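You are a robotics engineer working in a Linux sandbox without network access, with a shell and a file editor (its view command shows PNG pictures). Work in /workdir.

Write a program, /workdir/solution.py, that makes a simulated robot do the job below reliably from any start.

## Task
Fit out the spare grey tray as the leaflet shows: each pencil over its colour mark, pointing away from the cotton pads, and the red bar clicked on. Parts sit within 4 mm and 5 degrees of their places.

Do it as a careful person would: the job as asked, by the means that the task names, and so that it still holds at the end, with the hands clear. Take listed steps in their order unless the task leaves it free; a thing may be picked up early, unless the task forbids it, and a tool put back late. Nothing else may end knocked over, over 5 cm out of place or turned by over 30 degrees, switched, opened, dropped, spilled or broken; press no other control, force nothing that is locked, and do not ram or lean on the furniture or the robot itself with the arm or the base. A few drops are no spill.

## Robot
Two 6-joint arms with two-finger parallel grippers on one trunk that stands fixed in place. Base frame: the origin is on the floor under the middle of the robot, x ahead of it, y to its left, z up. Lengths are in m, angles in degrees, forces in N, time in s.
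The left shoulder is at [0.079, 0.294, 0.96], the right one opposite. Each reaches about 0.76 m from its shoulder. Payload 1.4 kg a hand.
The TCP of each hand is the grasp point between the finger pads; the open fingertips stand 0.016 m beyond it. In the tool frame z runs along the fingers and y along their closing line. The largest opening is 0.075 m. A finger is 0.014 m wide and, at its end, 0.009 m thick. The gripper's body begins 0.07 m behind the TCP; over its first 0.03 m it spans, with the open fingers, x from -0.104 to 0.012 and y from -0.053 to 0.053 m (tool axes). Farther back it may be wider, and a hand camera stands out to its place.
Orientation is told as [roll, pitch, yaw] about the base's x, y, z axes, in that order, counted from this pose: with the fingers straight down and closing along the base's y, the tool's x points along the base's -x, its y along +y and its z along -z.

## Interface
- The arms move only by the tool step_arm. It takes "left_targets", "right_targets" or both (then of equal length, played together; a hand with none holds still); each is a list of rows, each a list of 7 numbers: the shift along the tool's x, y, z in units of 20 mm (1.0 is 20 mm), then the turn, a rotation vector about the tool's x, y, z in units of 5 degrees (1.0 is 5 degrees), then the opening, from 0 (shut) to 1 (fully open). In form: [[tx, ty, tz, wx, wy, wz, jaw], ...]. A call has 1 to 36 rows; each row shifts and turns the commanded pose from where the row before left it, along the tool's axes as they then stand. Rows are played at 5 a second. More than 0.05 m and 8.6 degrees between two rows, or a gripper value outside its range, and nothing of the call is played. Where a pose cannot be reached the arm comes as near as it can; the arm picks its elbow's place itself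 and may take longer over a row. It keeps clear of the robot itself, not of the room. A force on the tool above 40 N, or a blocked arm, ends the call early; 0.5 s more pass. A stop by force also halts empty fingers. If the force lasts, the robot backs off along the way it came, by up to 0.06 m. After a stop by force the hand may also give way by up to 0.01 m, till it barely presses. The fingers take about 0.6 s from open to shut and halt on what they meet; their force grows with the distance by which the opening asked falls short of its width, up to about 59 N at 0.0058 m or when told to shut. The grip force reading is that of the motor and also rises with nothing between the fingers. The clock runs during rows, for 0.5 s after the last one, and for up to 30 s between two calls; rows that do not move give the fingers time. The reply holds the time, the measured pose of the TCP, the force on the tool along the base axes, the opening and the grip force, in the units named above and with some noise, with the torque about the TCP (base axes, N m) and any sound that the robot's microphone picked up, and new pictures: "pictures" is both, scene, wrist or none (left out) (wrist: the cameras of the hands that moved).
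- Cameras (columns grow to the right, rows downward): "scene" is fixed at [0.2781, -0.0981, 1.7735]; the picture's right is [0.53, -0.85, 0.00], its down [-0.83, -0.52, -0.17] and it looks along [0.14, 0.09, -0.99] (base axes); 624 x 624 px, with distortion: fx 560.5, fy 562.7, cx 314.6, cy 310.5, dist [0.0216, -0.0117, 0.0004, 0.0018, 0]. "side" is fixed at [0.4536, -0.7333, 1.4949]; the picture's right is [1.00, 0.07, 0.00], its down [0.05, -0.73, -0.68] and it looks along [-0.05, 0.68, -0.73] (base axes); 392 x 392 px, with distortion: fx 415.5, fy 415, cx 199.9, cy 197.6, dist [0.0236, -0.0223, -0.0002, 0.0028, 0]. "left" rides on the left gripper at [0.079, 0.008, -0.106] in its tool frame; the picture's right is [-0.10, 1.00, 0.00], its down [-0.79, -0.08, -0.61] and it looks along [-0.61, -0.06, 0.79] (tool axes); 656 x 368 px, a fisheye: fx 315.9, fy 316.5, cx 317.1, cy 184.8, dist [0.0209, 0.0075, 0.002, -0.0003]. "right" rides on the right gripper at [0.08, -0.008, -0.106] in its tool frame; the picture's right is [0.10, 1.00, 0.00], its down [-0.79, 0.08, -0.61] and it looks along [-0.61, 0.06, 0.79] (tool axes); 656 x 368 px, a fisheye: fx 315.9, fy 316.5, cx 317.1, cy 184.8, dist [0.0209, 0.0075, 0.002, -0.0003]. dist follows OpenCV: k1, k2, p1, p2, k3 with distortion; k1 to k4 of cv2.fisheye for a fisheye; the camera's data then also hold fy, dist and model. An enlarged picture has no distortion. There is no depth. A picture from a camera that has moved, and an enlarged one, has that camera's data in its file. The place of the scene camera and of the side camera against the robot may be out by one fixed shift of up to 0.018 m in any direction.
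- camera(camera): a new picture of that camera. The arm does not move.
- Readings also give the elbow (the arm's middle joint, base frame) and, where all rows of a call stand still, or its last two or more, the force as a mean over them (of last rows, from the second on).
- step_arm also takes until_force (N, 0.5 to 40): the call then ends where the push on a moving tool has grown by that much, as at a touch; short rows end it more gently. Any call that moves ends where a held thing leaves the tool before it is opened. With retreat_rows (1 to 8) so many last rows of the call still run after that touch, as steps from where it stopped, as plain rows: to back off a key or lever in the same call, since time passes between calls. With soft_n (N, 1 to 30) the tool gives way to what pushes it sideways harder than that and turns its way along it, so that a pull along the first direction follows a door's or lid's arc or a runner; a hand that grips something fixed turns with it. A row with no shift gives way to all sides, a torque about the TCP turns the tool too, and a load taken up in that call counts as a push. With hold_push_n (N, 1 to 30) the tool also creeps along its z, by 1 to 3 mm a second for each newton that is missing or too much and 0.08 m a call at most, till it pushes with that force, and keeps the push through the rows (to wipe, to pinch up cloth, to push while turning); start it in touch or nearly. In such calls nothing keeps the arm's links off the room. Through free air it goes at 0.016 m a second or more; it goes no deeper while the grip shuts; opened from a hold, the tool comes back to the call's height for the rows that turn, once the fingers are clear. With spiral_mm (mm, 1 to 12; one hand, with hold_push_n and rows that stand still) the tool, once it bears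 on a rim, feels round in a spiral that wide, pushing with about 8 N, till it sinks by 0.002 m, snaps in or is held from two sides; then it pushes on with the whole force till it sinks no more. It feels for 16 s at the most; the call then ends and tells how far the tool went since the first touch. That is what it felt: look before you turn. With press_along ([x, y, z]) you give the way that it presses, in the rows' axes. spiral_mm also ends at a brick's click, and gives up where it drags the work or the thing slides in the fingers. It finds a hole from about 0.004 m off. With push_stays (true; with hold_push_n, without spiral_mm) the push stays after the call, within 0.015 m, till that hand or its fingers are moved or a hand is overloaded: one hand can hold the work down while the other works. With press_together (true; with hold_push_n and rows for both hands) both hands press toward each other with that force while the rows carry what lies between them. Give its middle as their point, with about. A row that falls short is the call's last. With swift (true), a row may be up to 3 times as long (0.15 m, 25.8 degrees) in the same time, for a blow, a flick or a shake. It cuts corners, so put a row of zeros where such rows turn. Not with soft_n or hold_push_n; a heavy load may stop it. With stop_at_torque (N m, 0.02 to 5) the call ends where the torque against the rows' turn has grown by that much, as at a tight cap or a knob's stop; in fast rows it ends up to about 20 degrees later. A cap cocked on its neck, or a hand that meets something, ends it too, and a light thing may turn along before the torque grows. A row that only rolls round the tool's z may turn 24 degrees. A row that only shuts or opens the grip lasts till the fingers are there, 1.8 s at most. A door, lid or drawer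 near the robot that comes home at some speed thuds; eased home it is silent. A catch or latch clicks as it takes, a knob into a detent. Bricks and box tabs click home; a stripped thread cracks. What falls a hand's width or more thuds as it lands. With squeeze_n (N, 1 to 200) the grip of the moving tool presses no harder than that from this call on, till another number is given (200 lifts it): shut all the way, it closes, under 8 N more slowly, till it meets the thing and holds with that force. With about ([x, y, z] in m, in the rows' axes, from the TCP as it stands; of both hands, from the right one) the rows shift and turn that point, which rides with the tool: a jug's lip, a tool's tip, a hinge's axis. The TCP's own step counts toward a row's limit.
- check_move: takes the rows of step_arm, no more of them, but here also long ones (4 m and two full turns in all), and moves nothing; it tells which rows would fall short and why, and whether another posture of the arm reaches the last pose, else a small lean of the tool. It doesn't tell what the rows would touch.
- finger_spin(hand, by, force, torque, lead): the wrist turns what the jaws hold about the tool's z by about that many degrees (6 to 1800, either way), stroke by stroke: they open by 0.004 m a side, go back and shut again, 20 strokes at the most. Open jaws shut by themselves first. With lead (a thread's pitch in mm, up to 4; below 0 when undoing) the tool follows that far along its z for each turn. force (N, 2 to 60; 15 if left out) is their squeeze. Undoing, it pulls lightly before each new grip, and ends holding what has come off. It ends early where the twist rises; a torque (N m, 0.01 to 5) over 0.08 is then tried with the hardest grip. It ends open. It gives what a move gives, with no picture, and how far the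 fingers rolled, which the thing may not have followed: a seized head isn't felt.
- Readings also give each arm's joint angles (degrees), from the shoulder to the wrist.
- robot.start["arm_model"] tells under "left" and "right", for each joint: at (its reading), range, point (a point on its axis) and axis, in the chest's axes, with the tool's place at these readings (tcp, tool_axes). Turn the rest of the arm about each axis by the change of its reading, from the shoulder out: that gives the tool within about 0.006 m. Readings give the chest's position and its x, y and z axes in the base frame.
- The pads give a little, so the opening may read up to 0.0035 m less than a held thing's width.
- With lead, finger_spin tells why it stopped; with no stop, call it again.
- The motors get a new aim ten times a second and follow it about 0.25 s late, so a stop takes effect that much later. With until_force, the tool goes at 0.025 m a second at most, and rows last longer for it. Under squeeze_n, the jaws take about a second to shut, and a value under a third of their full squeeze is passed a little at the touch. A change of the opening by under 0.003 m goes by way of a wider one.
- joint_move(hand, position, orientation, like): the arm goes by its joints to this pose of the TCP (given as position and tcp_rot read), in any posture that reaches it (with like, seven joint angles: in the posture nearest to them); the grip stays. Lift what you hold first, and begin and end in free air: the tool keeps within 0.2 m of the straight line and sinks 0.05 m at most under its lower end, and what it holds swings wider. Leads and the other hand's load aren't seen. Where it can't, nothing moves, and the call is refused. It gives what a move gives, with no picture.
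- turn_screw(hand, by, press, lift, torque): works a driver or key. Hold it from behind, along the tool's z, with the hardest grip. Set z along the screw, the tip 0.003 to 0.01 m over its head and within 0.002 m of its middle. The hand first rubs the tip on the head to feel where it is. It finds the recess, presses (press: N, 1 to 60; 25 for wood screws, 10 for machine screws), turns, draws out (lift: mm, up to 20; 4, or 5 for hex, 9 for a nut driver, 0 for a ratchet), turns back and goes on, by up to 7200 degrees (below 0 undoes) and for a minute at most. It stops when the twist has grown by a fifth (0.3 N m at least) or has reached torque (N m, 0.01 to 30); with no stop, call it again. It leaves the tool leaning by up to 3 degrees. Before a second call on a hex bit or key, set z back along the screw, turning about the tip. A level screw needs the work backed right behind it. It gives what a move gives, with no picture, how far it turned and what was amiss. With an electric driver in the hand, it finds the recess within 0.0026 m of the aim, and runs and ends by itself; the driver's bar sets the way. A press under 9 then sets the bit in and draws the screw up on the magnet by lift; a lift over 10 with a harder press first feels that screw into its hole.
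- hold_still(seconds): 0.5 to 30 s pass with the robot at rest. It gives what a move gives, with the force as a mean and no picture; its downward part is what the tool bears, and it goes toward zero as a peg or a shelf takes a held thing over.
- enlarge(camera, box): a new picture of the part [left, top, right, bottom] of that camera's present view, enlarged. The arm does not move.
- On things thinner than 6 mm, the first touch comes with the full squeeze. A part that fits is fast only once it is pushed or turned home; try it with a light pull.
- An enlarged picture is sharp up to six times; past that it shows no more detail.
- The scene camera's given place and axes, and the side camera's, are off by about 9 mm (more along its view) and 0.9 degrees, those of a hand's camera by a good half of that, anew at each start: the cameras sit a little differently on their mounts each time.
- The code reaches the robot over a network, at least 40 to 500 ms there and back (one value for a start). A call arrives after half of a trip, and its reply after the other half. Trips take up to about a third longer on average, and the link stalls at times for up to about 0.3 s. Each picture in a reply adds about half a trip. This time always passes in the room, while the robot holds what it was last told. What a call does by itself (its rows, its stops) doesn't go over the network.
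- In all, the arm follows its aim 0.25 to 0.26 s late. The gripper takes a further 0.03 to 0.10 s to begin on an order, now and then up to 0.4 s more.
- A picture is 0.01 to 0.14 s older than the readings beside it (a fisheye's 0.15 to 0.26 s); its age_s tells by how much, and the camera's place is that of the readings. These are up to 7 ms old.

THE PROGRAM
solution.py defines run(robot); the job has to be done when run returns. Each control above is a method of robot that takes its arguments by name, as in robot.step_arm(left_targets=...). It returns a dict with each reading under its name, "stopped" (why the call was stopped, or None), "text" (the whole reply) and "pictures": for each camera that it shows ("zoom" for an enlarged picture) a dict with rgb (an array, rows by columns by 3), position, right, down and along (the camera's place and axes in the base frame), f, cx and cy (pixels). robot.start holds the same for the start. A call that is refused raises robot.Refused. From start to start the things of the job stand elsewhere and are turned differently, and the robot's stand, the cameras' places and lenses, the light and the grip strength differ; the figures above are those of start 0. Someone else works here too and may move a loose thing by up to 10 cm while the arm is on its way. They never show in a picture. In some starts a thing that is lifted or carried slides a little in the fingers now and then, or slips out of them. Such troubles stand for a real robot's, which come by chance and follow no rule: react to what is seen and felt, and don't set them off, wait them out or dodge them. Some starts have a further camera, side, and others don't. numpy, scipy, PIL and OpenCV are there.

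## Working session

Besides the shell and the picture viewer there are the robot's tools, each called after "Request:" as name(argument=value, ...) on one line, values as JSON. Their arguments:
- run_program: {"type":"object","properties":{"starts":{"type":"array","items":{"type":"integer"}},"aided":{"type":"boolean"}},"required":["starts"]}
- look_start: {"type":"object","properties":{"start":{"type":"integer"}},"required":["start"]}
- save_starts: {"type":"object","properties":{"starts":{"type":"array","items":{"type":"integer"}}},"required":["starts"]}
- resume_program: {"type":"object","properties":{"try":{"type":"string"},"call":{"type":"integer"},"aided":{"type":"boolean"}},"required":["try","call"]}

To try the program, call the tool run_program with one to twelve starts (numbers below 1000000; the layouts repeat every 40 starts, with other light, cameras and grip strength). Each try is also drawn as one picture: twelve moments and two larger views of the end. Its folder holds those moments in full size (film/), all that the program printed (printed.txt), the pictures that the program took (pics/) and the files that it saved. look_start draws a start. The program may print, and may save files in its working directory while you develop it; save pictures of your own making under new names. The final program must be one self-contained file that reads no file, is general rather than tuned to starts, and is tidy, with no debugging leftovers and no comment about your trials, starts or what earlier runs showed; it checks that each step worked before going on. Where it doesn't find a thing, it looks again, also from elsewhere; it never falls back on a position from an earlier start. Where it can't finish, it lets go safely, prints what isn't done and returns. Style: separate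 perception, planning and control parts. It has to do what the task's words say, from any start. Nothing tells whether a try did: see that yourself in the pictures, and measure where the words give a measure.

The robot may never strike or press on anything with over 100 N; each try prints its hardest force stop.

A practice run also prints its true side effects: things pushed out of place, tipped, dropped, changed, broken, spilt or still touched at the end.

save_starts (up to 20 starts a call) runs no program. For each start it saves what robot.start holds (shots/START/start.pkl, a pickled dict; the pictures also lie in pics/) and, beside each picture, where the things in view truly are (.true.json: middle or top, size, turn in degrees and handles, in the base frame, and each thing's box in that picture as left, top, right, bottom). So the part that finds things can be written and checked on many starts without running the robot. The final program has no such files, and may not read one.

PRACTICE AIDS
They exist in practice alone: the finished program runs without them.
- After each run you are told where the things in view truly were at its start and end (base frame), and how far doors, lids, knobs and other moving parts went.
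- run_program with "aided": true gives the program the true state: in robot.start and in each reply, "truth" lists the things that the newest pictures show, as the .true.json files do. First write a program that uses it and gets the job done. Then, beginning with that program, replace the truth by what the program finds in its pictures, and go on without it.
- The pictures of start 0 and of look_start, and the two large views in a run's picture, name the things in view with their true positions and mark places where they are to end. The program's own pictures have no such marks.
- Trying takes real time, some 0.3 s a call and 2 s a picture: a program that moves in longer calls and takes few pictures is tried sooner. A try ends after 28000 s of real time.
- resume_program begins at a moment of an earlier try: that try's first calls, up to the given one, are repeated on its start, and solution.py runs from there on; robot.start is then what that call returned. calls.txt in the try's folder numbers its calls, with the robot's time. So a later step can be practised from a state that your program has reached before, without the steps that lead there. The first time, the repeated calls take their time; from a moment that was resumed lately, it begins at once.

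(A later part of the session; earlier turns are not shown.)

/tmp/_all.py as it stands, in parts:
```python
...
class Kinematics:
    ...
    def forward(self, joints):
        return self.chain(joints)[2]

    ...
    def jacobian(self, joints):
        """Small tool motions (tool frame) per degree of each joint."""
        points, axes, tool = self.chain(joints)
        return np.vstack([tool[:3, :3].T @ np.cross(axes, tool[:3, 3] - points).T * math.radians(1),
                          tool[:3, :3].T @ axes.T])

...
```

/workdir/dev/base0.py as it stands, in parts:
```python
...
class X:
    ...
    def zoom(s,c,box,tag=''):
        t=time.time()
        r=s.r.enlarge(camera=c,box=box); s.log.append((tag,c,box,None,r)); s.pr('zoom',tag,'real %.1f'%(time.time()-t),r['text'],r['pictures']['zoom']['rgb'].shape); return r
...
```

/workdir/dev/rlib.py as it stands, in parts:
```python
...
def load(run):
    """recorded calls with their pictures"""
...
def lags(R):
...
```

View /workdir/runs/018_start4/film.png

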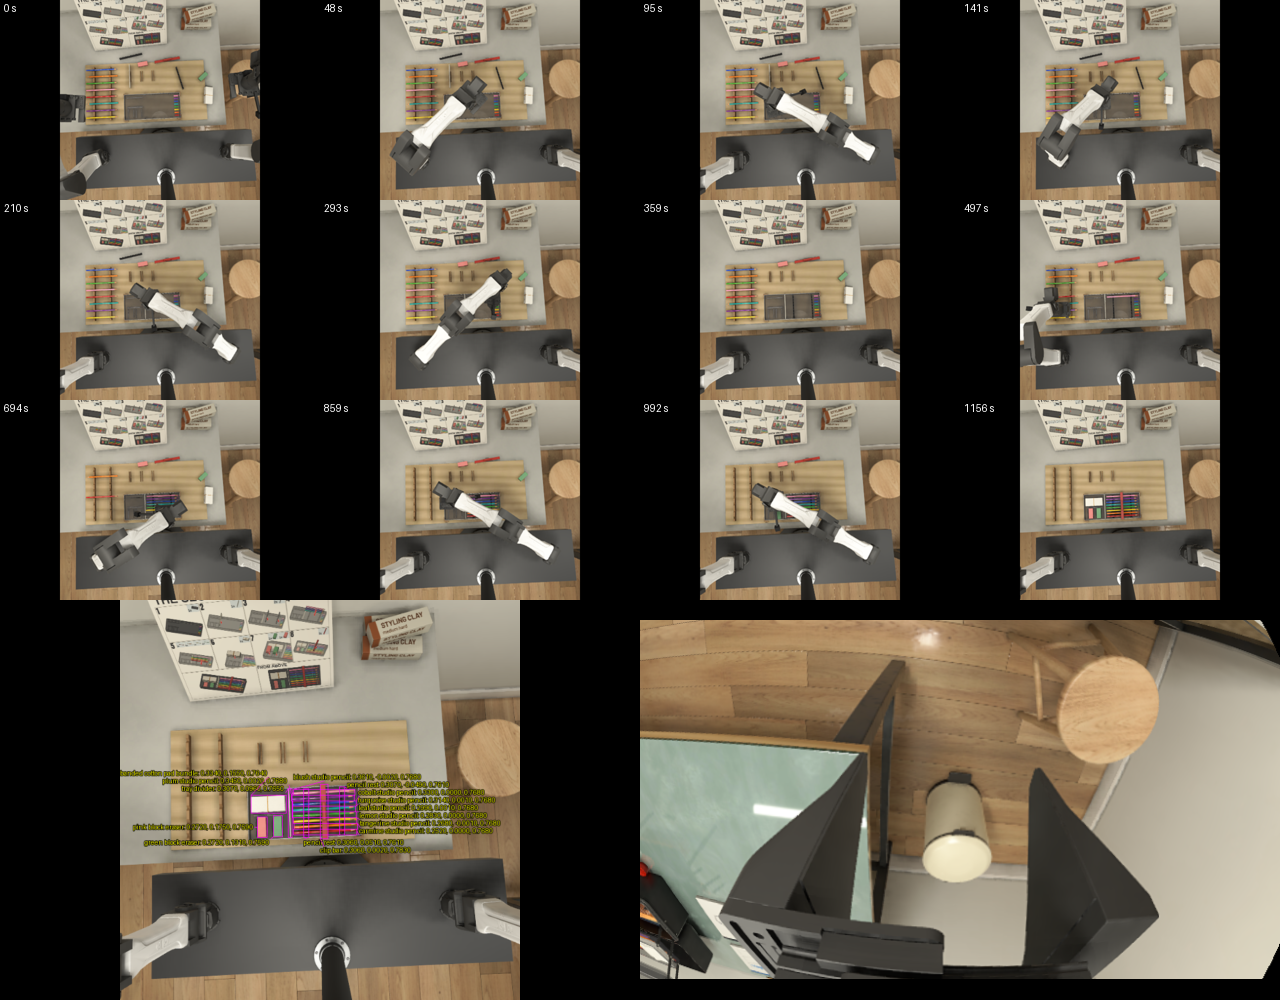

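```bash
cd /workdir && cat dev/tl.py; ls runs/018_start0 | head -20; python - <<'EOF'
import cv2,numpy as np
a=[cv2.imread('/workdir/runs/018_start0/o%03d.jpg'%n) for n in (49,52)]
cv2.imwrite('/workdir/v/a.png',np.vstack(a))
EOF
```

```text
import sys,numpy as np
from PIL import Image
n=int(sys.argv[1]); ims=[np.array(Image.open(f).convert('RGB')) for f in sys.argv[2:]]
h=max(i.shape[0] for i in ims);w=max(i.shape[1] for i in ims)
ims=[np.pad(i,((0,h-i.shape[0]),(0,w-i.shape[1]),(0,0))) for i in ims]
while len(ims)%n: ims.append(np.zeros_like(ims[0]))
Image.fromarray(np.vstack([np.hstack(ims[i:i+n]) for i in range(0,len(ims),n)])).save('/workdir/v/a.png')
calls.txt
film
film.png
o014.jpg
o016.jpg
o018.jpg
o020.jpg
o026.jpg
o028.jpg
o030.jpg
o032.jpg
o037.jpg
o045.jpg
o047.jpg
o049.jpg
o052.jpg
o055.jpg
o058.jpg
o061.jpg
o064.jpg
```

View /workdir/v/a.png

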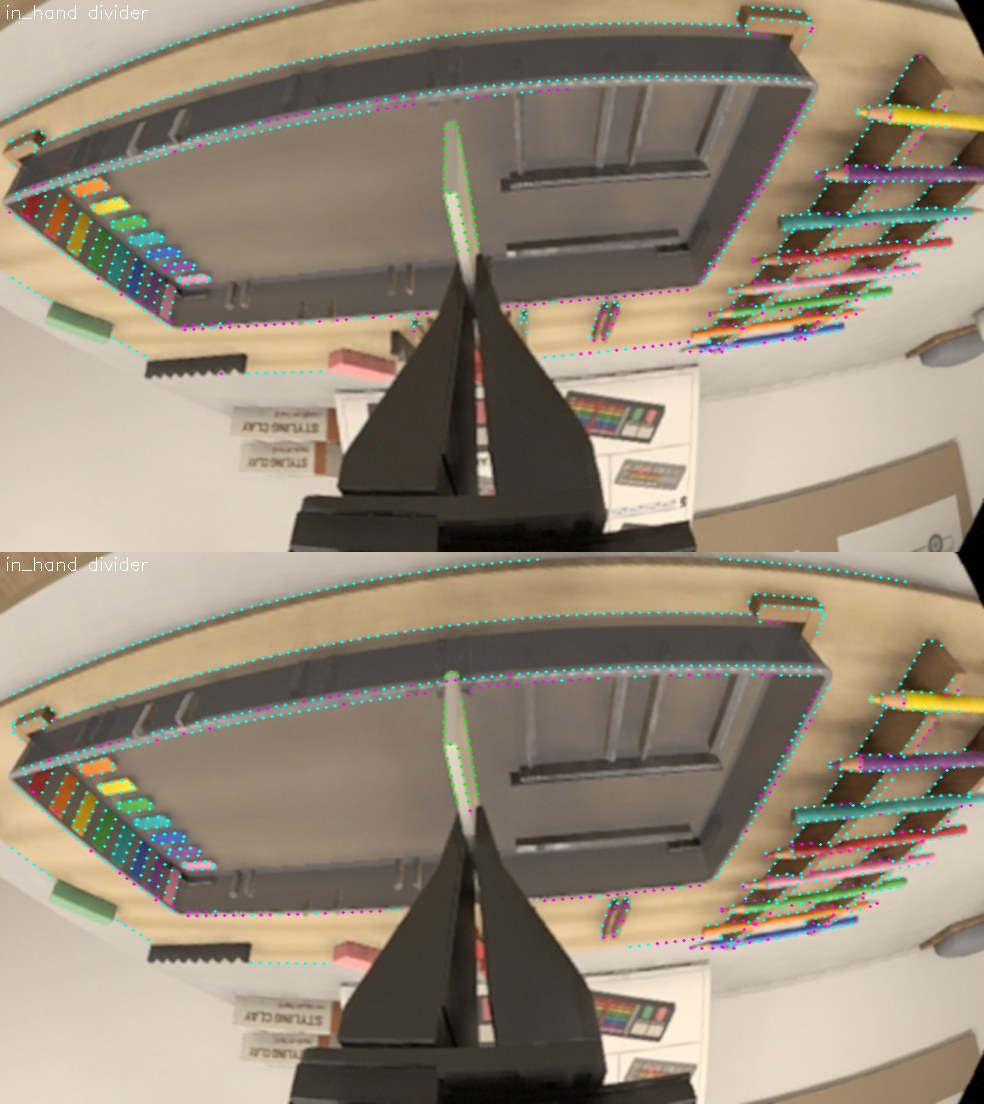

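```bash
cd /workdir && cat dev/t28.py; cat dev/t33.py | head -50; python dev/t28.py 018_start0 left | awk '$1>=36 && $1<=66' | cut -c1-190
```

```text
exec(open('/workdir/dev/rlib.py').read())
R=load(sys.argv[1]); K,out=lags(R)
for i,h,P,q0,q1 in out:
    if h!=sys.argv[2]: continue
    if P is None: print(i,'anchor'); continue
    print('%3d n%2d'%(i,len(P)-1),'lag',P[-1]-q1,'moved',(q1-q0)[1:4],'laststep',(P[-1]-P[-2])[1:4],'load',K[h].loads(q1)[1:4],'%.1f'%R[i][2]['time_s'])
exec(open('/workdir/dev/rlib.py').read())
from scipy.optimize import minimize
D=[]
def feats(K,q):
    J=K.jacobian(q); t=K.forward(q); rad=turn(Z_AXIS,q[0])[:3,0]
    return np.linalg.solve(J,np.vstack([t[:3,:3].T@np.column_stack([rad,Z_AXIS]),np.zeros((3,2))])),np.abs(K.loads(q))
for run in ('012_start0','012_start3'):
    L=pickle.load(open(f'runs/{run}/log.pkl','rb')); L=L[0] if isinstance(L,tuple) else L
    d,_=start(int(run.split('start')[1])); K={h:Kinematics(d,h) for h in('left','right')}
    for h in K:
        S=[];q0=None
        for x in L:
            if x[0]!=h or x[1][2]<25: continue
            tr=0 if q0 is None else np.linalg.norm(x[1]-q0); q0=x[1]
            S.append((x[2],x[3],x[4],*feats(K[h],x[1]),tr,K[h].jacobian(x[1])))
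        D.append(S)
for run in ('013_start0','014_start0'):
    K,out=lags(load(run))
    for h in K:
        S=[]
        for i,hh,P,q0,q1 in out:
            if hh!=h or P is None or len(P)<3: continue
            d=np.diff(P,axis=0); w=np.sign(q1-q0); tail=np.sign(P[-2]-P[max(0,len(P)-5)])
            S.append((w,np.abs(q1-q0)*(w==tail),P[-1]-q1,*feats(K[h],q1),np.linalg.norm(q1-q0),0))
        D.append(S)
def ev(p,verbose=False):
    p=np.exp(p); tot=0;n=0;E=[];F=[]
    for S in D:
        x=np.r_[np.zeros(8),.3,.1,.42,.3,.4,.38,.07]; P=np.diag(np.r_[[p[0]]*6,p[1],p[1],[p[2]]*6,.02]**2)
        for w,r,l,C,ld,tr,J in S:
            P=P+np.diag(np.r_[[p[3]]*6,p[4],p[5],[p[6]]*6,0]**2)*(p[7]+min(tr,60)/30)
            H=np.c_[np.eye(6),C,np.diag(w),w*ld*np.eye(6)[1]]; m=r>.5
            if not m.any(): continue
            e=(l-H@x); E.append(np.where(m,e,np.nan)); H=H[m]; e=e[m]
            Sg=H@P@H.T+np.diag((np.array([p[8],p[9],p[10],p[11],p[12],p[12]])[m])**2)+p[13]**2*np.outer(C[m,0],C[m,0])
            Si=np.linalg.inv(Sg); d2=e@Si@e; tot+=np.linalg.slogdet(Sg)[1]/2+4*np.log1p(d2/6); n+=m.sum()
            G=P@H.T@Si/(1+max(0,d2-8)/8); x=x+G@e; P=P-G@H@P
        F.append(x)
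    if verbose: E=np.array(E); print('mad',np.nanmedian(np.abs(E),0)*1.48,'rms',np.sqrt(np.nanmean(E**2,0))); print(np.array(F))
    return tot/n
p0=np.log([.3,2,.1,.03,.3,.3,.01,.2,.12,.15,.15,.15,.15,.3]); print(ev(p0,True))
r=minimize(ev,p0,method='L-BFGS-B',options=dict(maxiter=15,eps=1e-3)); print(np.exp(r.x).round(3).tolist(),ev(r.x,True))
 36 n14 lag [-0.01  1.29 -1.15  0.27  0.6   0.13] moved [ 46.34 -31.66 -30.79] laststep [0. 0. 0.] load [11.9   5.21  0.58] 104.7
 37 n 1 lag [-0.1  -0.08 -0.26  0.07  0.15 -0.07] moved [ 0.   -0.02  0.16] laststep [-1.37  0.86 -0.04] load [11.9   5.2   0.57] 105.5
 38 n 2 lag [-0.01 -0.13 -0.22  0.15  0.26  0.02] moved [ 0.05 -0.06  0.09] laststep [0. 0. 0.] load [11.9   5.2   0.57] 108.8
 39 n 3 lag [-0.23  1.37 -0.47 -0.05  0.63 -0.47] moved [ 1.2   2.66 -4.11] laststep [ 0.54  0.59 -1.3 ] load [11.93  5.14  0.58] 110.1
 40 n 4 lag [-0.12 -0.04 -0.28 -0.28  0.58 -0.11] moved [ 0.03 -0.09 -0.21] laststep [-0.   0.  -0.4] load [11.94  5.15  0.59] 111.5
 41 n 5 lag [-0.32  1.34 -0.58  0.04 -0.1  -0.45] moved [ 1.35  1.36 -2.54] laststep [ 0.35  0.   -0.46] load [11.97  5.09  0.58] 113.1
 42 n 2 lag [-0.12  0.07 -0.38  0.22  0.12 -0.05] moved [-0.09  0.06 -0.06] laststep [0. 0. 0.] load [11.96  5.09  0.58] 115.1
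 43 n 2 lag [-0.08 -1.16 -0.8   0.27  0.34 -0.07] moved [-0.64 -0.69  1.59] laststep [-0.31 -0.33  0.64] load [11.94  5.11  0.58] 116.2
 44 n 3 lag [-0.12 -0.87 -1.58  0.91  0.19 -0.11] moved [-2.16 -2.3   4.7 ] laststep [-0.58 -1.2   1.78] load [11.87  5.19  0.57] 117.4
 45 n 1 lag [-0.07 -0.1  -0.23 -0.22  0.2   0.02] moved [ 0.12 -0.28  0.5 ] laststep [ 0.89  1.07 -0.64] load [11.87  5.18  0.56] 118.2
 46 n11 lag [-0.07  0.96  0.78 -0.77  0.79  0.35] moved [-18.29  29.23  -7.45] laststep [ 1.51  2.03 -3.52] load [9.89 4.86 0.48] 121.9
 47 n 1 lag [-0.11 -0.1  -0.04 -0.48  0.26 -0.14] moved [-0.03 -0.1   0.54] laststep [-1.09 -0.91  0.84] load [9.88 4.85 0.47] 122.7
 48 n 2 lag [ 0.09 -0.92  0.36 -0.73  0.66  0.27] moved [-1.98  5.78 -6.02] laststep [-0.78  2.81 -3.16] load [9.6  4.78 0.53] 124.7
 49 n 1 lag [-0.1  -0.17 -0.27  0.11  0.16 -0.06] moved [ 0.06  0.21 -0.21] laststep [ 0.82 -0.42  0.63] load [9.59 4.77 0.53] 125.5
 50 n 4 lag [-0.04 -0.06 -0.27 -0.07 -0.21 -0.12] moved [-0.04  0.21 -0.71] laststep [ 0.  -0.  -0.4] load [9.6  4.78 0.54] 127.8
 51 n14 lag [-0.46  2.22 -0.03 -1.26 -0.06 -0.46] moved [ 3.11 -2.69  2.37] laststep [ 0.3  -0.   -0.38] load [9.85 4.7  0.47] 131.3
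 52 n 1 lag [-0.2   0.01 -0.02 -0.21  0.2  -0.13] moved [-0.1  -0.1   0.21] laststep [-2.31 -0.08  1.26] load [9.84 4.7  0.47] 132.1
 53 n 3 lag [-0.1  -1.15 -0.7   0.13  0.25  0.05] moved [-1.   -0.96  2.41] laststep [-0.38 -0.37  0.75] load [9.79 4.76 0.46] 134.2
 54 n 3 lag [ 0.23 -0.93  0.37 -0.79  0.82  0.17] moved [-1.88  3.27 -4.39] laststep [-0.55  1.04 -1.57] load [9.62 4.79 0.53] 135.5
 55 n 1 lag [ 0.08 -0.19 -0.43  0.26  0.33 -0.01] moved [ 0.07  0.32 -0.36] laststep [ 0.81 -0.48  0.7 ] load [9.61 4.77 0.53] 136.3
 56 n 4 lag [ 0.02 -0.11 -0.4  -0.07 -0.31 -0.5 ] moved [-0.01  0.28 -0.5 ] laststep [ 0.  -0.  -0.4] load [9.61 4.77 0.54] 138.6
 57 n13 lag [-0.33  2.42 -0.4  -0.94  0.16 -0.06] moved [ 2.53 -2.17  1.92] laststep [ 0.3  -0.   -0.38] load [9.81 4.7  0.48] 141.9
 58 n 1 lag [-0.16  0.09 -0.24 -0.02  0.16 -0.22] moved [-0.2   0.09  0.  ] laststep [-2.54  0.26  0.92] load [9.79 4.71 0.48] 142.8
 59 n 3 lag [-0.14 -0.74 -1.08  0.48  0.18 -0.1 ] moved [-1.42 -0.65  1.94] laststep [-0.37 -0.35  0.72] load [9.72 4.78 0.49] 144.8
 60 n 3 lag [ 0.23 -0.84  0.45 -1.03  0.82  0.34] moved [-1.14  2.15 -2.99] laststep [-0.3   0.76 -1.19] load [9.61 4.79 0.54] 146.0
 61 n 1 lag [ 0.04 -0.01 -0.37  0.06  0.33  0.02] moved [-0.05  0.18 -0.1 ] laststep [ 0.78 -0.64  0.98] load [9.6  4.79 0.53] 146.8
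 62 n 4 lag [-0.18 -0.03 -0.21 -0.01 -0.15 -0.08] moved [-0.04  0.02 -0.03] laststep [ 0. -0.  0.] load [9.59 4.79 0.54] 149.2
 63 n14 lag [-0.43  2.57 -0.43 -1.01  0.01 -0.22] moved [ 2.66 -1.46  0.89] laststep [ 0.31 -0.   -0.38] load [9.79 4.7  0.49] 152.6
 64 n 1 lag [-0.23  0.06 -0.14 -0.15  0.28 -0.11] moved [-0.12 -0.07  0.11] laststep [-2.63  0.23  0.98] load [9.78 4.71 0.49] 153.4
 65 n 3 lag [-0.18 -0.79 -0.88  0.04  0.21 -0.03] moved [-1.4  -0.98  2.58] laststep [-0.4  -0.39  0.78] load [9.71 4.78 0.48] 155.4
 66 n 2 lag [-0.08 -0.01 -0.55  0.08  0.25 -0.12] moved [-0.01  0.33 -0.17] laststep [0. 0. 0.] load [9.69 4.77 0.48] 156.4
```

```bash
cd /workdir && python -c "
import json,glob
t=json.load(open(glob.glob('shots/0/pics/*scene.true.json')[0] if glob.glob('shots/0/pics/*scene.true.json') else glob.glob('shots/0/**/*.true.json',recursive=True)[0]))
print(str(t)[:700])"; for s in 1 3; do sed -n '/=====/,$p' runs/018_start$s/out.txt | grep -v ' look \| jaw 75' | cut -c1-140 | awk '/PRINT/{c++} c<1' | tail -22; grep PRINT runs/018_start$s/out.txt; done
```

```text
{'time_s': 0.0, 'things': [{'name': 'tray divider', 'centre': [0.531, 0.025, 0.761], 'size': [0.003, 0.133, 0.026], 'yaw': -90.0, 'tilt': 0, 'foot_top_z': [0.748, 0.774], 'box': [313, 233, 352, 294]}, {'name': 'pencil rest', 'centre': [0.559, -0.342, 0.757], 'size': [0.006, 0.133, 0.018], 'yaw': -174.0, 'tilt': 0, 'foot_top_z': [0.748, 0.766], 'box': [475, 337, 547, 373]}, {'name': 'pencil rest', 'centre': [0.585, -0.123, 0.757], 'size': [0.006, 0.133, 0.018], 'yaw': -85.0, 'tilt': 0, 'foot_top_z': [0.748, 0.766], 'box': [397, 249, 431, 314]}, {'name': 'carmine studio pencil', 'centre': [0.422, 0.18, 0.767], 'size': [0.175, 0.007, 0.007], 'yaw': -90.0, 'tilt': 0, 'foot_top_z': [0.763, 0.771]
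[42 114s r151]    move [ 0.27  0.12 -5.02  0.05 -0.04  0.03] F [0.0, -0.9, -2.3]
[43 115s r153]    move [-0.88  0.16 -2.84  0.08  0.22 -0.  ] F [-0.6, -0.6, -0.7]
[44 116s r156]   in_hand divider share 0.97 n 29 gain 0.16 d [ 2.02 -0.05 -1.96  0.23 -0.69  0.07] 
[46 120s r162]   in_hand divider share 0.87 n 33 gain 0.67 d [ 2.45 -0.09 -1.61  0.09 -0.69  0.11] 
[47 122s r164]    move [ 0.32  0.1  -0.63 -0.07  0.14 -0.27] F [1.5, -1.7, -0.6]
[48 123s r167]   in_hand divider share 0.87 n 34 gain 0.63 d [-0.33 -0.04 -0.14  0.03  0.21 -0.05] 
[49 125s r169]    settle True 1 [-0.17  0.35 -0.53 -0.26  0.22  0.2 ]
[50 129s r173]    move [-1.88 -0.11  7.43 -0.42  0.29 -0.3 ] F [-0.4, -0.5, 6.3]
[51 130s r177]   in_hand divider share 0.91 n 29 gain 0.57 d [ 2.5  -0.06 -1.53  0.15 -0.68  0.15] 
[52 132s r179]    move [-1.13  1.06 -1.1   0.26  0.26  0.01] F [-0.8, 0.5, -1.1]
[53 133s r180]    move [-0.16 -0.21  0.75  0.04 -0.18  0.12] F [1.6, -1.9, -0.1]
[54 134s r183]   in_hand divider share 0.87 n 34 gain 0.66 d [-0.31 -0.06 -0.08 -0.04  0.17 -0.04] 
[54 134s r184]    settle True 0 [-0.08 -0.03  0.41 -0.03 -0.    0.16]
[55 138s r187]    move [-0.1  -0.93  6.01 -0.52 -0.07 -0.15] F [0.4, 0.2, 5.8]
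[56 139s r191]   in_hand divider share 0.94 n 29 gain 0.58 d [-0.   -0.06  0.04  0.08 -0.01 -0.1 ] 
[57 141s r193]    move [-1.21  0.9  -1.22  0.2   0.21 -0.02] F [0.8, -0.4, -1.4]
[58 142s r194]    move [ 0.59 -0.25  1.12 -0.22 -0.09  0.15] F [0.9, -1.5, -0.3]
[59 143s r196]   in_hand divider share 0.89 n 34 gain 0.66 d [-0.21  0.   -0.07  0.03  0.22  0.01] 
[59 143s r197]    settle True 0 [ 0.32 -0.15  0.82 -0.21  0.05  0.34]
[60 148s r201]    move [-1.24 -0.57  6.17 -0.31  0.09 -0.04] F [-1.4, 1.5, 4.9]
[61 149s r204]   in_hand divider share 0.88 n 30 gain 0.61 d [-2.64  0.    1.47 -0.06  0.43 -0.25] 
[62 151s r206]    move [-0.63 -0.03 -1.36 -0.11  0.05 -0.02] F [-0.5, 0.8, -1.5]
[62 151s r206] PRINT divider: it does not go down its slots
[73 162s r242] PRINT divider: no hand can take it where it lies
[85 162s r284] PRINT Not done: the divider was not found
[80 192s r254]    jaw 23.7 -> 23.2 0.1
[81 193s r255]    move [-0.62 -1.34  0.    0.02  0.1  -0.17] F [-0.2, -0.8, 0.7]
[81 193s r255]    settle True 0 [-0.62 -1.34  0.    0.02  0.1  -0.17]
[82 194s r256]    move [ 0.95  0.31 -1.05 -0.11 -0.11  0.05] F [-0.7, 0.8, 0.3]
[83 196s r259]    jaw 0.0 -> 5.0 49.6
[84 197s r261]    move [ 0.55 -0.41 -0.12  0.1   0.17 -0.01] F [0.7, -0.5, -1.7]
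[85 199s r262]    move [ 1.15 -0.9  -0.41 -0.03 -0.06 -0.03] F [-1.1, -0.1, -0.8]
[86 199s r266]   in_hand first pencil rest share 0.91 n 32 gain 0.34 d [-0.49  0.01  0.12  0.92  0.09 -0.12] 
[88 204s r276]   in_hand first pencil rest share 0.88 n 36 gain 0.38 d [ 0.06 -0.24 -0.09 -1.5  -0.14  0.11] 
[89 207s r279]    move [-0.12 -0.4  -0.99  0.2  -0.2  -0.08] F [2.9, -2.2, -0.8]
[90 208s r282]   in_hand first pencil rest share 0.95 n 42 gain 0.39 d [ 0.03 -0.13 -0.16 -1.23 -0.17  0.  ] 
[90 208s r283]    settle True 0 [-0.31 -0.29 -1.01 -1.02 -0.33 -0.24]
[91 212s r288]    move [ 0.17 -0.78  0.45 -0.07  0.22  0.05] F [-0.9, -0.3, 0.1]
[92 214s r291]    move [-0.24  0.45  1.56  0.12  0.21  0.04] F [-0.3, -0.4, 1.7]
[93 215s r295]   in_hand first pencil rest share 1.00 n 39 gain 0.64 d [-0.04 -0.05 -0.1  -0.67 -0.15 -0.07] 
[94 217s r298]    jaw 13.0 -> 13.4 0.1
[95 218s r298]    move [ 0.04 -0.03  0.7  -0.02 -0.    0.  ] F [0.2, 0.5, -1.2]
[96 220s r299]    move [-0.02  0.6   0.16 -0.17 -0.17 -0.41] F [-0.9, -0.1, -1.4]
[98 222s r303]   in_place first pencil rest share 1.00 n 124 gain 0.46 d [-0.26  0.32  0.1  -0.44 -0.04  0.02] 
[98 222s r303] ===== second pencil rest
[98 222s r305]   plan ('3.6', 'l tip[-15.5   0.   -1.3] z[-0.59  0.   -0.81] w6.0', 'open 22', 'roll -0')
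[100 228s r319]   track second pencil rest share 0.46 n 19 gain -0.16 d [-1.11 -0.71  0.41 -1.01 -0.07 -0.25] FAILED
[100 228s r319] PRINT second pencil rest: it is not where it was
[114 264s r363] PRINT second pencil rest: it is not where it was
[128 300s r408] PRINT second pencil rest: it is not where it was
[131 310s r413] PRINT Not done: the second pencil rest would not go in
```

```bash
cd /workdir && grep 'PRINT\|=====\|in_place\|STOP\|EXTRA\|UNFIX\|FAIL' runs/018_start4/out.txt | cut -c1-150; sed -n '/===== red bar/,$p' runs/018_start4/out.txt | cut -c1-150 | tail -14
```

```text
[32 101s r132] ===== divider
[57 164s r198]   in_place divider share 1.00 n 50 gain 0.63 d [-0.    0.91 -0.05 -0.11 -0.03  0.17] 
[57 164s r198] ===== first pencil rest
[89 240s r280]   in_place first pencil rest share 0.98 n 98 gain 0.48 d [-0.24 -0.15  0.11  0.14 -0.05 -0.09] 
[89 240s r280] ===== second pencil rest
[130 345s r401] PRINT second pencil rest: it does not go down its slots
[164 426s r487]   in_place second pencil rest share 1.00 n 135 gain 0.50 d [-0.1   0.08  0.09 -0.23  0.03  0.02] 
[164 426s r487] ===== pink pencil
[183 478s r537]   in_place pink pencil share 0.99 n 66 gain 0.65 d [ 0.45 -0.3   0.03 -0.08 -0.41 -0.  ] 
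[183 478s r537] ===== purple pencil
[202 522s r576]   in_place purple pencil share 0.86 n 60 gain 0.49 d [-1.13  0.12 -0.72 -0.03  0.6   0.34] 
[202 522s r576] ===== blue pencil
[221 565s r613]   in_place blue pencil share 1.00 n 68 gain 0.59 d [-0.45 -0.12 -0.47 -0.1   0.08  0.33] 
[221 565s r613] ===== turquoise pencil
[240 615s r652]   in_place turquoise pencil share 0.97 n 66 gain 0.60 d [-0.95 -0.06 -0.78 -0.09  0.43  0.38] 
[240 615s r652] ===== green pencil
[262 664s r695]   in_place green pencil share 1.00 n 69 gain 0.60 d [-0.79  0.13 -0.77 -0.13  0.33  0.03] 
[262 664s r695] ===== yellow pencil
[283 713s r740]   in_place yellow pencil share 1.00 n 69 gain 0.78 d [-0.34  0.1  -0.46 -0.12  0.01  0.03] 
[283 713s r740] ===== orange pencil
[301 762s r783]   in_place orange pencil share 1.00 n 70 gain 0.71 d [ 0.1   0.17 -0.23  0.07 -0.24  0.02] 
[301 762s r783] ===== red pencil
[319 809s r825]   in_place red pencil share 1.00 n 64 gain 0.64 d [-0.58  0.06 -0.51 -0.08  0.27 -0.15] 
[319 809s r825] ===== cotton pads
[347 876s r882]   in_place cotton pads share 1.00 n 45 gain 0.78 d [-3.39 -1.   -2.26 -0.31  1.03  0.02] 
[347 876s r882] PRINT cotton pads: it does not sit in its place
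[381 951s r952]   in_place cotton pads share 0.78 n 42 gain 0.72 d [ 0.9  -0.47 -1.95 -0.13 -1.97 -0.31] 
[381 951s r952] ===== green eraser
[403 1008s r995]   in_place green eraser share 1.00 n 30 gain 0.66 d [ 1.04  0.69 -0.02 -0.05 -0.22  0.45] 
[403 1008s r995] ===== pink eraser
[429 1076s r1054]   in_place pink eraser share 1.00 n 24 gain 0.89 d [ 1.45 -2.27 -0.01  0.16 -0.47 -0.11] 
[429 1076s r1054] ===== red bar
[443 1117s r1083]  look r 0.75 24 UNFIXED [-0.93  0.02 -1.11 -0.09  0.15  0.07] open 13.2
[457 1146s r1109]   in_place red bar share 0.98 n 118 gain 0.79 d [-0.4   0.38  0.2  -0.01 -0.13 -0.33] 
[443 1117s r1084]   in_hand red bar share 0.95 n 75 gain 0.69 d [-1.56  0.05  0.46 -0.01  0.16 -0.05] 
[445 1123s r1090]  look r 0.74 1053  [-0.91 -0.26  0.48  0.21  0.39 -0.75] open 13.2
[445 1123s r1090]   in_hand red bar share 0.88 n 69 gain 0.61 d [ 0.13 -0.04 -0.24 -0.08  0.28 -0.01] 
[446 1126s r1092]    move [-0.13 -1.23 -0.97 -0.19 -0.05 -0.05] F [0.2, -0.1, -0.1]
[450 1133s r1097]    settle True 4 [ 0.04 -0.09 -0.95  0.28 -0.12  0.03]
[451 1135s r1098]    move [ 0.36 -0.13  3.62  0.13 -0.16 -0.08] F [-1.0, 0.0, 2.0]
[452 1138s r1101]    move [ 1.26  1.25 17.06  0.33 -0.21 -0.03] F [0.8, -0.7, 8.2]
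[453 1140s r1102]    jaw 15.0 -> 17.1 0.1
[454 1141s r1104]    move [ 0.51  0.92  1.55  0.21 -0.16  0.01] F [-0.3, 0.3, -1.2]
[455 1143s r1105]    move [-0.33 -0.62  0.86 -0.04  0.   -0.  ] F [0.2, 0.2, -1.0]
[456 1145s r1106]    jaw 75.0 -> 74.9 0.0
[457 1146s r1109]  look r 0.77 1108  [-0.4   0.24 -0.17  0.12  0.14 -0.28] open 74.9
[457 1146s r1109]   in_place red bar share 0.98 n 118 gain 0.79 d [-0.4   0.38  0.2  -0.01 -0.13 -0.33] 
[459 1156s r1113] END
```

```bash
cd /workdir && grep 'located\|track second' runs/018_start3/out.txt | cut -c1-150;  python - <<'EOF'
import cv2,numpy as np,glob
a=cv2.imread('/workdir/runs/018_start3/o100.jpg')
b=cv2.imread(sorted(glob.glob('/workdir/runs/018_start3/pics/*zoom.png'))[4])
b=cv2.resize(b,(552,552))
cv2.imwrite('/workdir/v/a.png',np.hstack([a,b]))
EOF
```

```text
[10 11s r60]   located first pencil rest [174.7  -9.9   8.8   0.6  -0.    0. ] False
[10 11s r60]   located second pencil rest [275.4  54.    6.5   7.3   0.5 152.6] False
[10 11s r60]   located cotton pads [ 168.9 -183.4   12.2   -0.9   -0.5   53.1] False
[10 11s r60]   located green eraser [ 133.2 -357.8   -0.7    0.2    0.3  109.9] False
[10 11s r60]   located pink eraser [  10.6 -321.8    3.9   10.5   -5.3  140.3] False
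[10 11s r60]   located red bar [250.6 -74.8   9.3   3.7  -0.7 170.6] False
[100 228s r319]   track second pencil rest share 0.46 n 19 gain -0.16 d [-1.11 -0.71  0.41 -1.01 -0.07 -0.25] FAILED
[111 247s r344]   located second pencil rest [275.4  54.1   6.5   7.6   0.4 152.6] False
[114 264s r363]   track second pencil rest share 0.40 n 16 gain -0.14 d [-0.95 -0.59  0.36 -0.99  0.   -0.34] FAILED
[125 282s r389]   located second pencil rest [275.4  54.1   6.5   7.6   0.4 152.6] False
[128 300s r408]   track second pencil rest share 0.44 n 18 gain -0.16 d [-1.   -0.57  0.38 -1.    0.06 -0.26] FAILED
```

View /workdir/v/a.png

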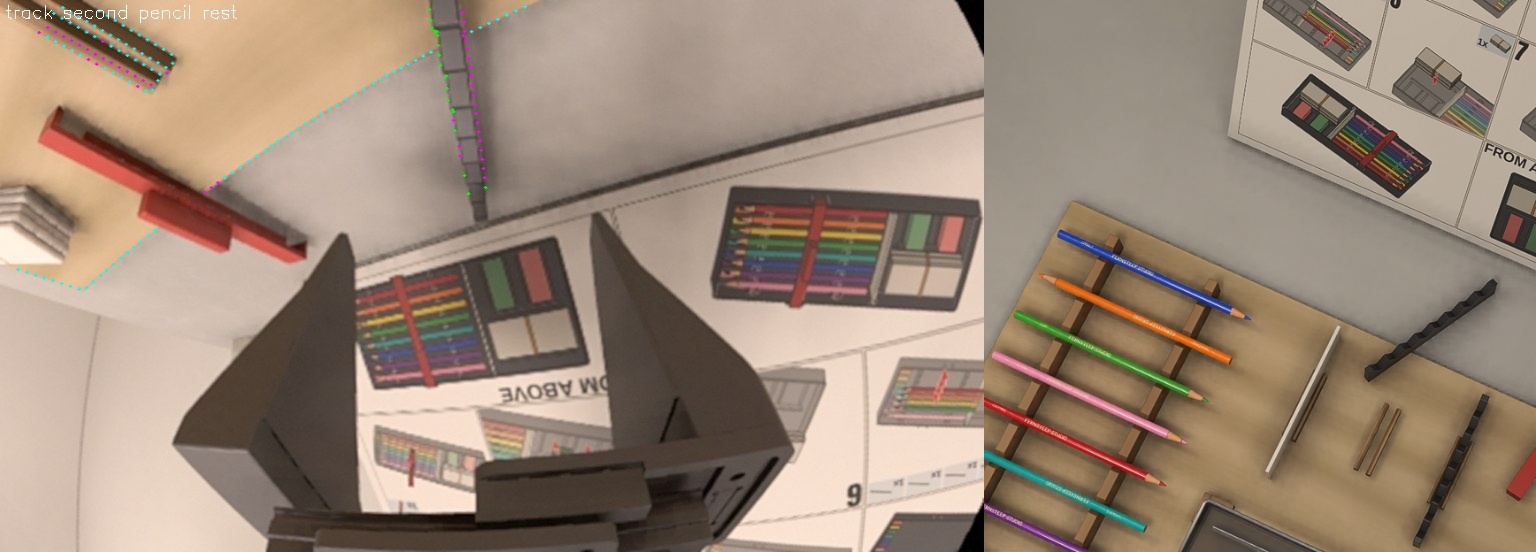

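```bash
cd /workdir && cat > dev/t34.py <<'EOF'
exec(open('/workdir/dev/rlib.py').read())
for run in sys.argv[1:]:
    R=load(run); K,out=lags(R)
    for hand in K:
        L=[];T=[]
        for i,h,P,q0,q1 in out:
            if h!=hand or P is None: continue
            x=R[i][2]; t=K[h].forward(q1); J=np.kron(np.eye(2),t[:3,:3])@K[h].jacobian(q1)
            J=J*np.r_[[1e-3/math.radians(1)]*3,1,1,1][:,None]
            T.append(J.T@np.r_[x[h+'_wrist_force'],x[h+'_wrist_torque']]); L.append(P[-1]-q1)
        L=np.array(L);T=np.array(T)
        print(run,hand,len(L),'Nm/deg',np.array([np.polyfit(L[:,j],T[:,j],1)[0] for j in range(6)]),'corr',np.array([np.corrcoef(L[:,j],T[:,j])[0,1] for j in range(6)]))
EOF
python dev/t34.py 018_start4 018_start3 018_start0; sed -n '/===== second/,/PRINT/p' runs/018_start4/out.txt | grep -v ' look ' | cut -c1-140 | tail -26
```

```text
018_start4 left 313 Nm/deg [-0.02 -0.25 -0.2  -0.22 -0.02 -0.01] corr [-0.02 -0.49 -0.19 -0.31 -0.06 -0.03]
018_start4 right 126 Nm/deg [-0.22 -0.31 -0.39 -0.19 -0.03 -0.05] corr [-0.15 -0.45 -0.36 -0.22 -0.08 -0.17]
018_start3 left 98 Nm/deg [-0.14 -0.3  -0.29 -0.09 -0.03 -0.04] corr [-0.14 -0.57 -0.28 -0.11 -0.09 -0.25]
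018_start3 right 13 Nm/deg [-0.04  0.22  0.37 -0.34 -0.03 -0.07] corr [-0.08  0.43  0.27 -0.39 -0.1  -0.65]
018_start0 left 83 Nm/deg [-0.16 -0.17 -0.12 -0.27 -0.03 -0.04] corr [-0.14 -0.32 -0.13 -0.28 -0.11 -0.17]
018_start0 right 13 Nm/deg [-0.31  0.11 -0.66  0.19 -0.1  -0.05] corr [-0.53  0.21 -0.7   0.31 -0.33 -0.42]
[98 274s r309]    jaw 0.0 -> 5.1 26.4
[99 276s r311]    move [-0.06  0.09  0.72 -0.02  0.01  0.01] F [0.6, 0.5, -1.3]
[100 278s r313]    move [-0.24  0.23 -0.76 -0.03  0.12 -0.02] F [-1.1, -1.1, -0.7]
[101 279s r316]   in_hand second pencil rest share 1.00 n 36 gain 0.37 d [ 2.06  0.08  1.42 -1.26 -0.35  0.04] 
[101 279s r317]   tray [-0.81  0.13  0.11]
[103 286s r325]   in_hand second pencil rest share 1.00 n 32 gain 0.33 d [-0.38  0.04  0.06 -0.98 -0.12  0.32] 
[104 288s r327]    move [-0.46  0.37 -0.73  0.01  0.04 -0.02] F [0.6, -0.6, 0.0]
[105 290s r330]   in_hand second pencil rest share 1.00 n 57 gain 0.31 d [ 4.9  -0.03  0.67 -0.27 -0.15 -0.04] 
[107 295s r336]    settle True 2 [-0.01 -0.19  1.79 -1.19  1.4  -0.05]
[108 299s r341]    move [-3.88 -0.74 10.66 -0.04  1.46  0.27] F [-2.4, 3.3, 3.5]
[109 300s r344]   in_hand second pencil rest share 1.00 n 55 gain 0.30 d [-4.75 -0.12 -0.69  0.26  0.14 -0.25] 
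[110 302s r346]    move [-0.58  0.34 -2.53  0.08  0.1  -0.  ] F [0.8, 0.2, -1.3]
[111 304s r348]    move [ 0.15  0.56  0.37 -0.07  0.06  0.16] F [3.0, -3.7, -1.1]
[112 305s r351]   in_hand second pencil rest share 1.00 n 57 gain 0.30 d [ 4.75  0.02  0.72 -0.39 -0.14  0.15] 
[117 316s r362]    settle True 5 [ 0.04 -0.37  7.41 -0.9   1.65  0.06]
[118 320s r367]    move [ 2.41 -2.43  3.28 -0.43 -0.71  0.09] F [0.7, 0.5, 1.5]
[119 322s r370]    move [ 1.08 -2.85 13.96 -1.3   0.39  0.51] F [0.3, 1.2, 5.9]
[120 323s r374]   in_hand second pencil rest share 1.00 n 54 gain 0.35 d [-0.45 -0.06  0.15 -0.15 -0.06 -0.11] 
[121 326s r376]    move [ 1.05 -0.96  0.64 -0.24 -0.2   0.05] F [-0.4, -0.3, -1.8]
[122 328s r378]    move [-0.67  0.67 -0.34  0.29 -0.1  -0.14] F [-0.1, -0.3, -0.6]
[123 329s r382]   in_hand second pencil rest share 1.00 n 55 gain 0.26 d [-0.5  -0.06  0.15 -0.1  -0.09  0.02] 
[127 337s r390]    settle True 4 [ 0.35 -0.08  0.55  0.37 -0.93 -0.13]
[128 341s r395]    move [-3.34 -1.46 10.71 -0.71  1.31  0.07] F [-2.3, 1.8, 3.7]
[129 343s r399]   in_hand second pencil rest share 1.00 n 61 gain 0.33 d [-3.84 -0.01 -1.06  0.09  0.17 -0.  ] 
[130 345s r401]    move [ 0.92 -1.16 -1.1  -0.1  -0.08  0.  ] F [-1.1, 1.6, -1.3]
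[130 345s r401] PRINT second pencil rest: it does not go down its slots
```

```bash
cd /workdir && python - <<'EOF'
import re,glob,numpy as np
np.set_printoptions(precision=2,suppress=True,linewidth=170)
A=[]
for f in glob.glob('runs/018_*/out.txt'):
    L=open(f).read().splitlines()
    for i,l in enumerate(L):
        if 'settle' in l and ' move ' in L[i-1] and ' move ' in L[i+1]:
            g=lambda s:np.array(re.findall(r'\[([^\]]*)\]',s)[1].split(),float)
            A.append(np.r_[g(L[i-1])[:3],g(l)[:3],g(L[i+1])[:3],int(l.split('settle')[1].split()[1])])
A=np.array(A); print(A[:,[0,1,2,3,4,5,6,7,8,9]][:45])
print('rms near',np.sqrt((A[:,:3]**2).mean(0)),'settled',np.sqrt((A[:,3:6]**2).mean(0)),'end',np.sqrt((A[:,6:9]**2).mean(0)))
for k in range(3): print(np.corrcoef(A[:,k],A[:,6+k])[0,1])
EOF
```

```text
[[-0.11 -0.28  2.91 -0.11 -0.28  2.91 -0.    0.35  0.33  0.  ]
 [-0.62 -1.34  0.   -0.62 -1.34  0.    0.95  0.31 -1.05  0.  ]
 [ 0.42  1.3  -0.3   0.42  1.3  -0.3  -1.21  0.3  -0.15  0.  ]
 [ 0.32  1.7   1.25  0.54  0.43  2.1   0.31  0.23  1.29  2.  ]
 [-0.71  0.14  2.37 -0.71  0.14  2.37 -1.83 -0.38 -4.17  0.  ]
 [-1.04 -0.71 -0.73 -1.04 -0.71 -0.73 -1.51  1.74 -1.8   0.  ]
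 [-1.19  0.42 -0.49 -1.19  0.42 -0.49 -0.63  0.27 -0.72  0.  ]
 [-1.16 -0.98 -0.42  0.02  0.23  0.7  -0.89 -0.51 -0.1   1.  ]
 [-0.38  0.81  0.63 -0.38  0.81  0.63 -0.68  0.    0.04  0.  ]
 [-1.05 -0.17 -0.2  -0.22  0.02  0.17 -0.35  0.47 -0.95  1.  ]
 [-0.46  0.47 -1.15 -0.46  0.47 -1.15 -0.1   0.17 -0.95  0.  ]
 [-1.05 -0.46 -1.26  0.03  0.42 -0.61 -0.61 -0.21 -0.76  1.  ]
 [-0.47  0.46  1.35 -0.47  0.46  1.35 -1.03 -0.01 -0.47  0.  ]
 [-0.88  1.44 -0.37 -0.39  0.17 -0.39 -1.05  0.94 -1.05  1.  ]
 [-1.55 -0.38 -2.93 -0.44 -0.43 -2.79 -0.55  0.81 -0.52  1.  ]
 [-0.18 -0.81 -1.44 -0.05 -0.36 -1.25 -0.93  0.13  0.03  3.  ]
 [-0.69  0.69 -0.07 -0.69  0.69 -0.07 -0.38 -0.18 -1.61  0.  ]
 [ 0.08  1.32 -0.74  0.02 -0.16 -1.39 -0.66  0.35 -1.15  3.  ]
 [-0.14 -1.34 -0.39 -0.14 -1.34 -0.39  0.09  0.89 -1.36  0.  ]
 [ 0.17 -0.42  0.5   0.17 -0.42  0.5   0.16 -0.17 -0.19  0.  ]
 [-0.93  0.65 -1.64 -0.93  0.65 -1.64 -2.31  0.34 -1.69  0.  ]
 [ 0.09  0.12 -0.89  0.09  0.12 -0.89 -1.36  0.75 -0.6   0.  ]
 [ 0.74 -1.32  0.75  0.82 -0.5   0.91 -0.65 -0.15 -0.28  1.  ]
 [ 0.42 -1.18 -0.4  -0.37 -0.27  0.62  1.34 -0.98  2.74  6.  ]
 [-0.9   0.34  1.28 -0.34 -0.44  1.21 -0.06 -0.59 -0.34  3.  ]
 [ 0.27 -0.84 -1.37  0.32 -0.38 -0.88 -0.11 -0.16 -0.14  1.  ]
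 [-1.   -0.    0.26 -1.   -0.    0.26 -0.19  0.02 -0.55  0.  ]
 [-1.94 -1.75 -2.65  0.26 -0.01 -4.27  0.74  0.68  3.45  1.  ]
 [-2.16  1.04 -2.19  0.12  0.82 -1.41 -2.37  0.21 -1.28  1.  ]
 [-1.72  0.07 -0.46  0.03 -0.06 -1.5   1.97 -1.01  2.13  4.  ]
 [-1.   -1.8  -1.53 -0.67 -0.79 -0.49 -1.72 -0.95 -3.13  2.  ]
 [-0.13 -1.23 -0.97  0.04 -0.09 -0.95  0.36 -0.13  3.62  4.  ]
 [-1.99  0.22  1.11 -0.84  0.51  1.03 -0.98  0.38  0.48  1.  ]
 [-1.28  1.3  -1.13 -1.04  1.04 -2.69  0.49 -0.49  0.88  1.  ]
 [-1.64  1.83 -0.47 -0.65  0.94 -1.76 -1.89  2.09 -1.08  1.  ]
 [ 0.27 -0.1  -0.41  0.27 -0.1  -0.41 -1.    1.04 -0.81  0.  ]]
rms near [1.   0.98 1.29] settled [0.55 0.61 1.47] end [1.09 0.69 1.57]
0.1487287595441071
0.23752219477401237
-0.1273312185123756
```

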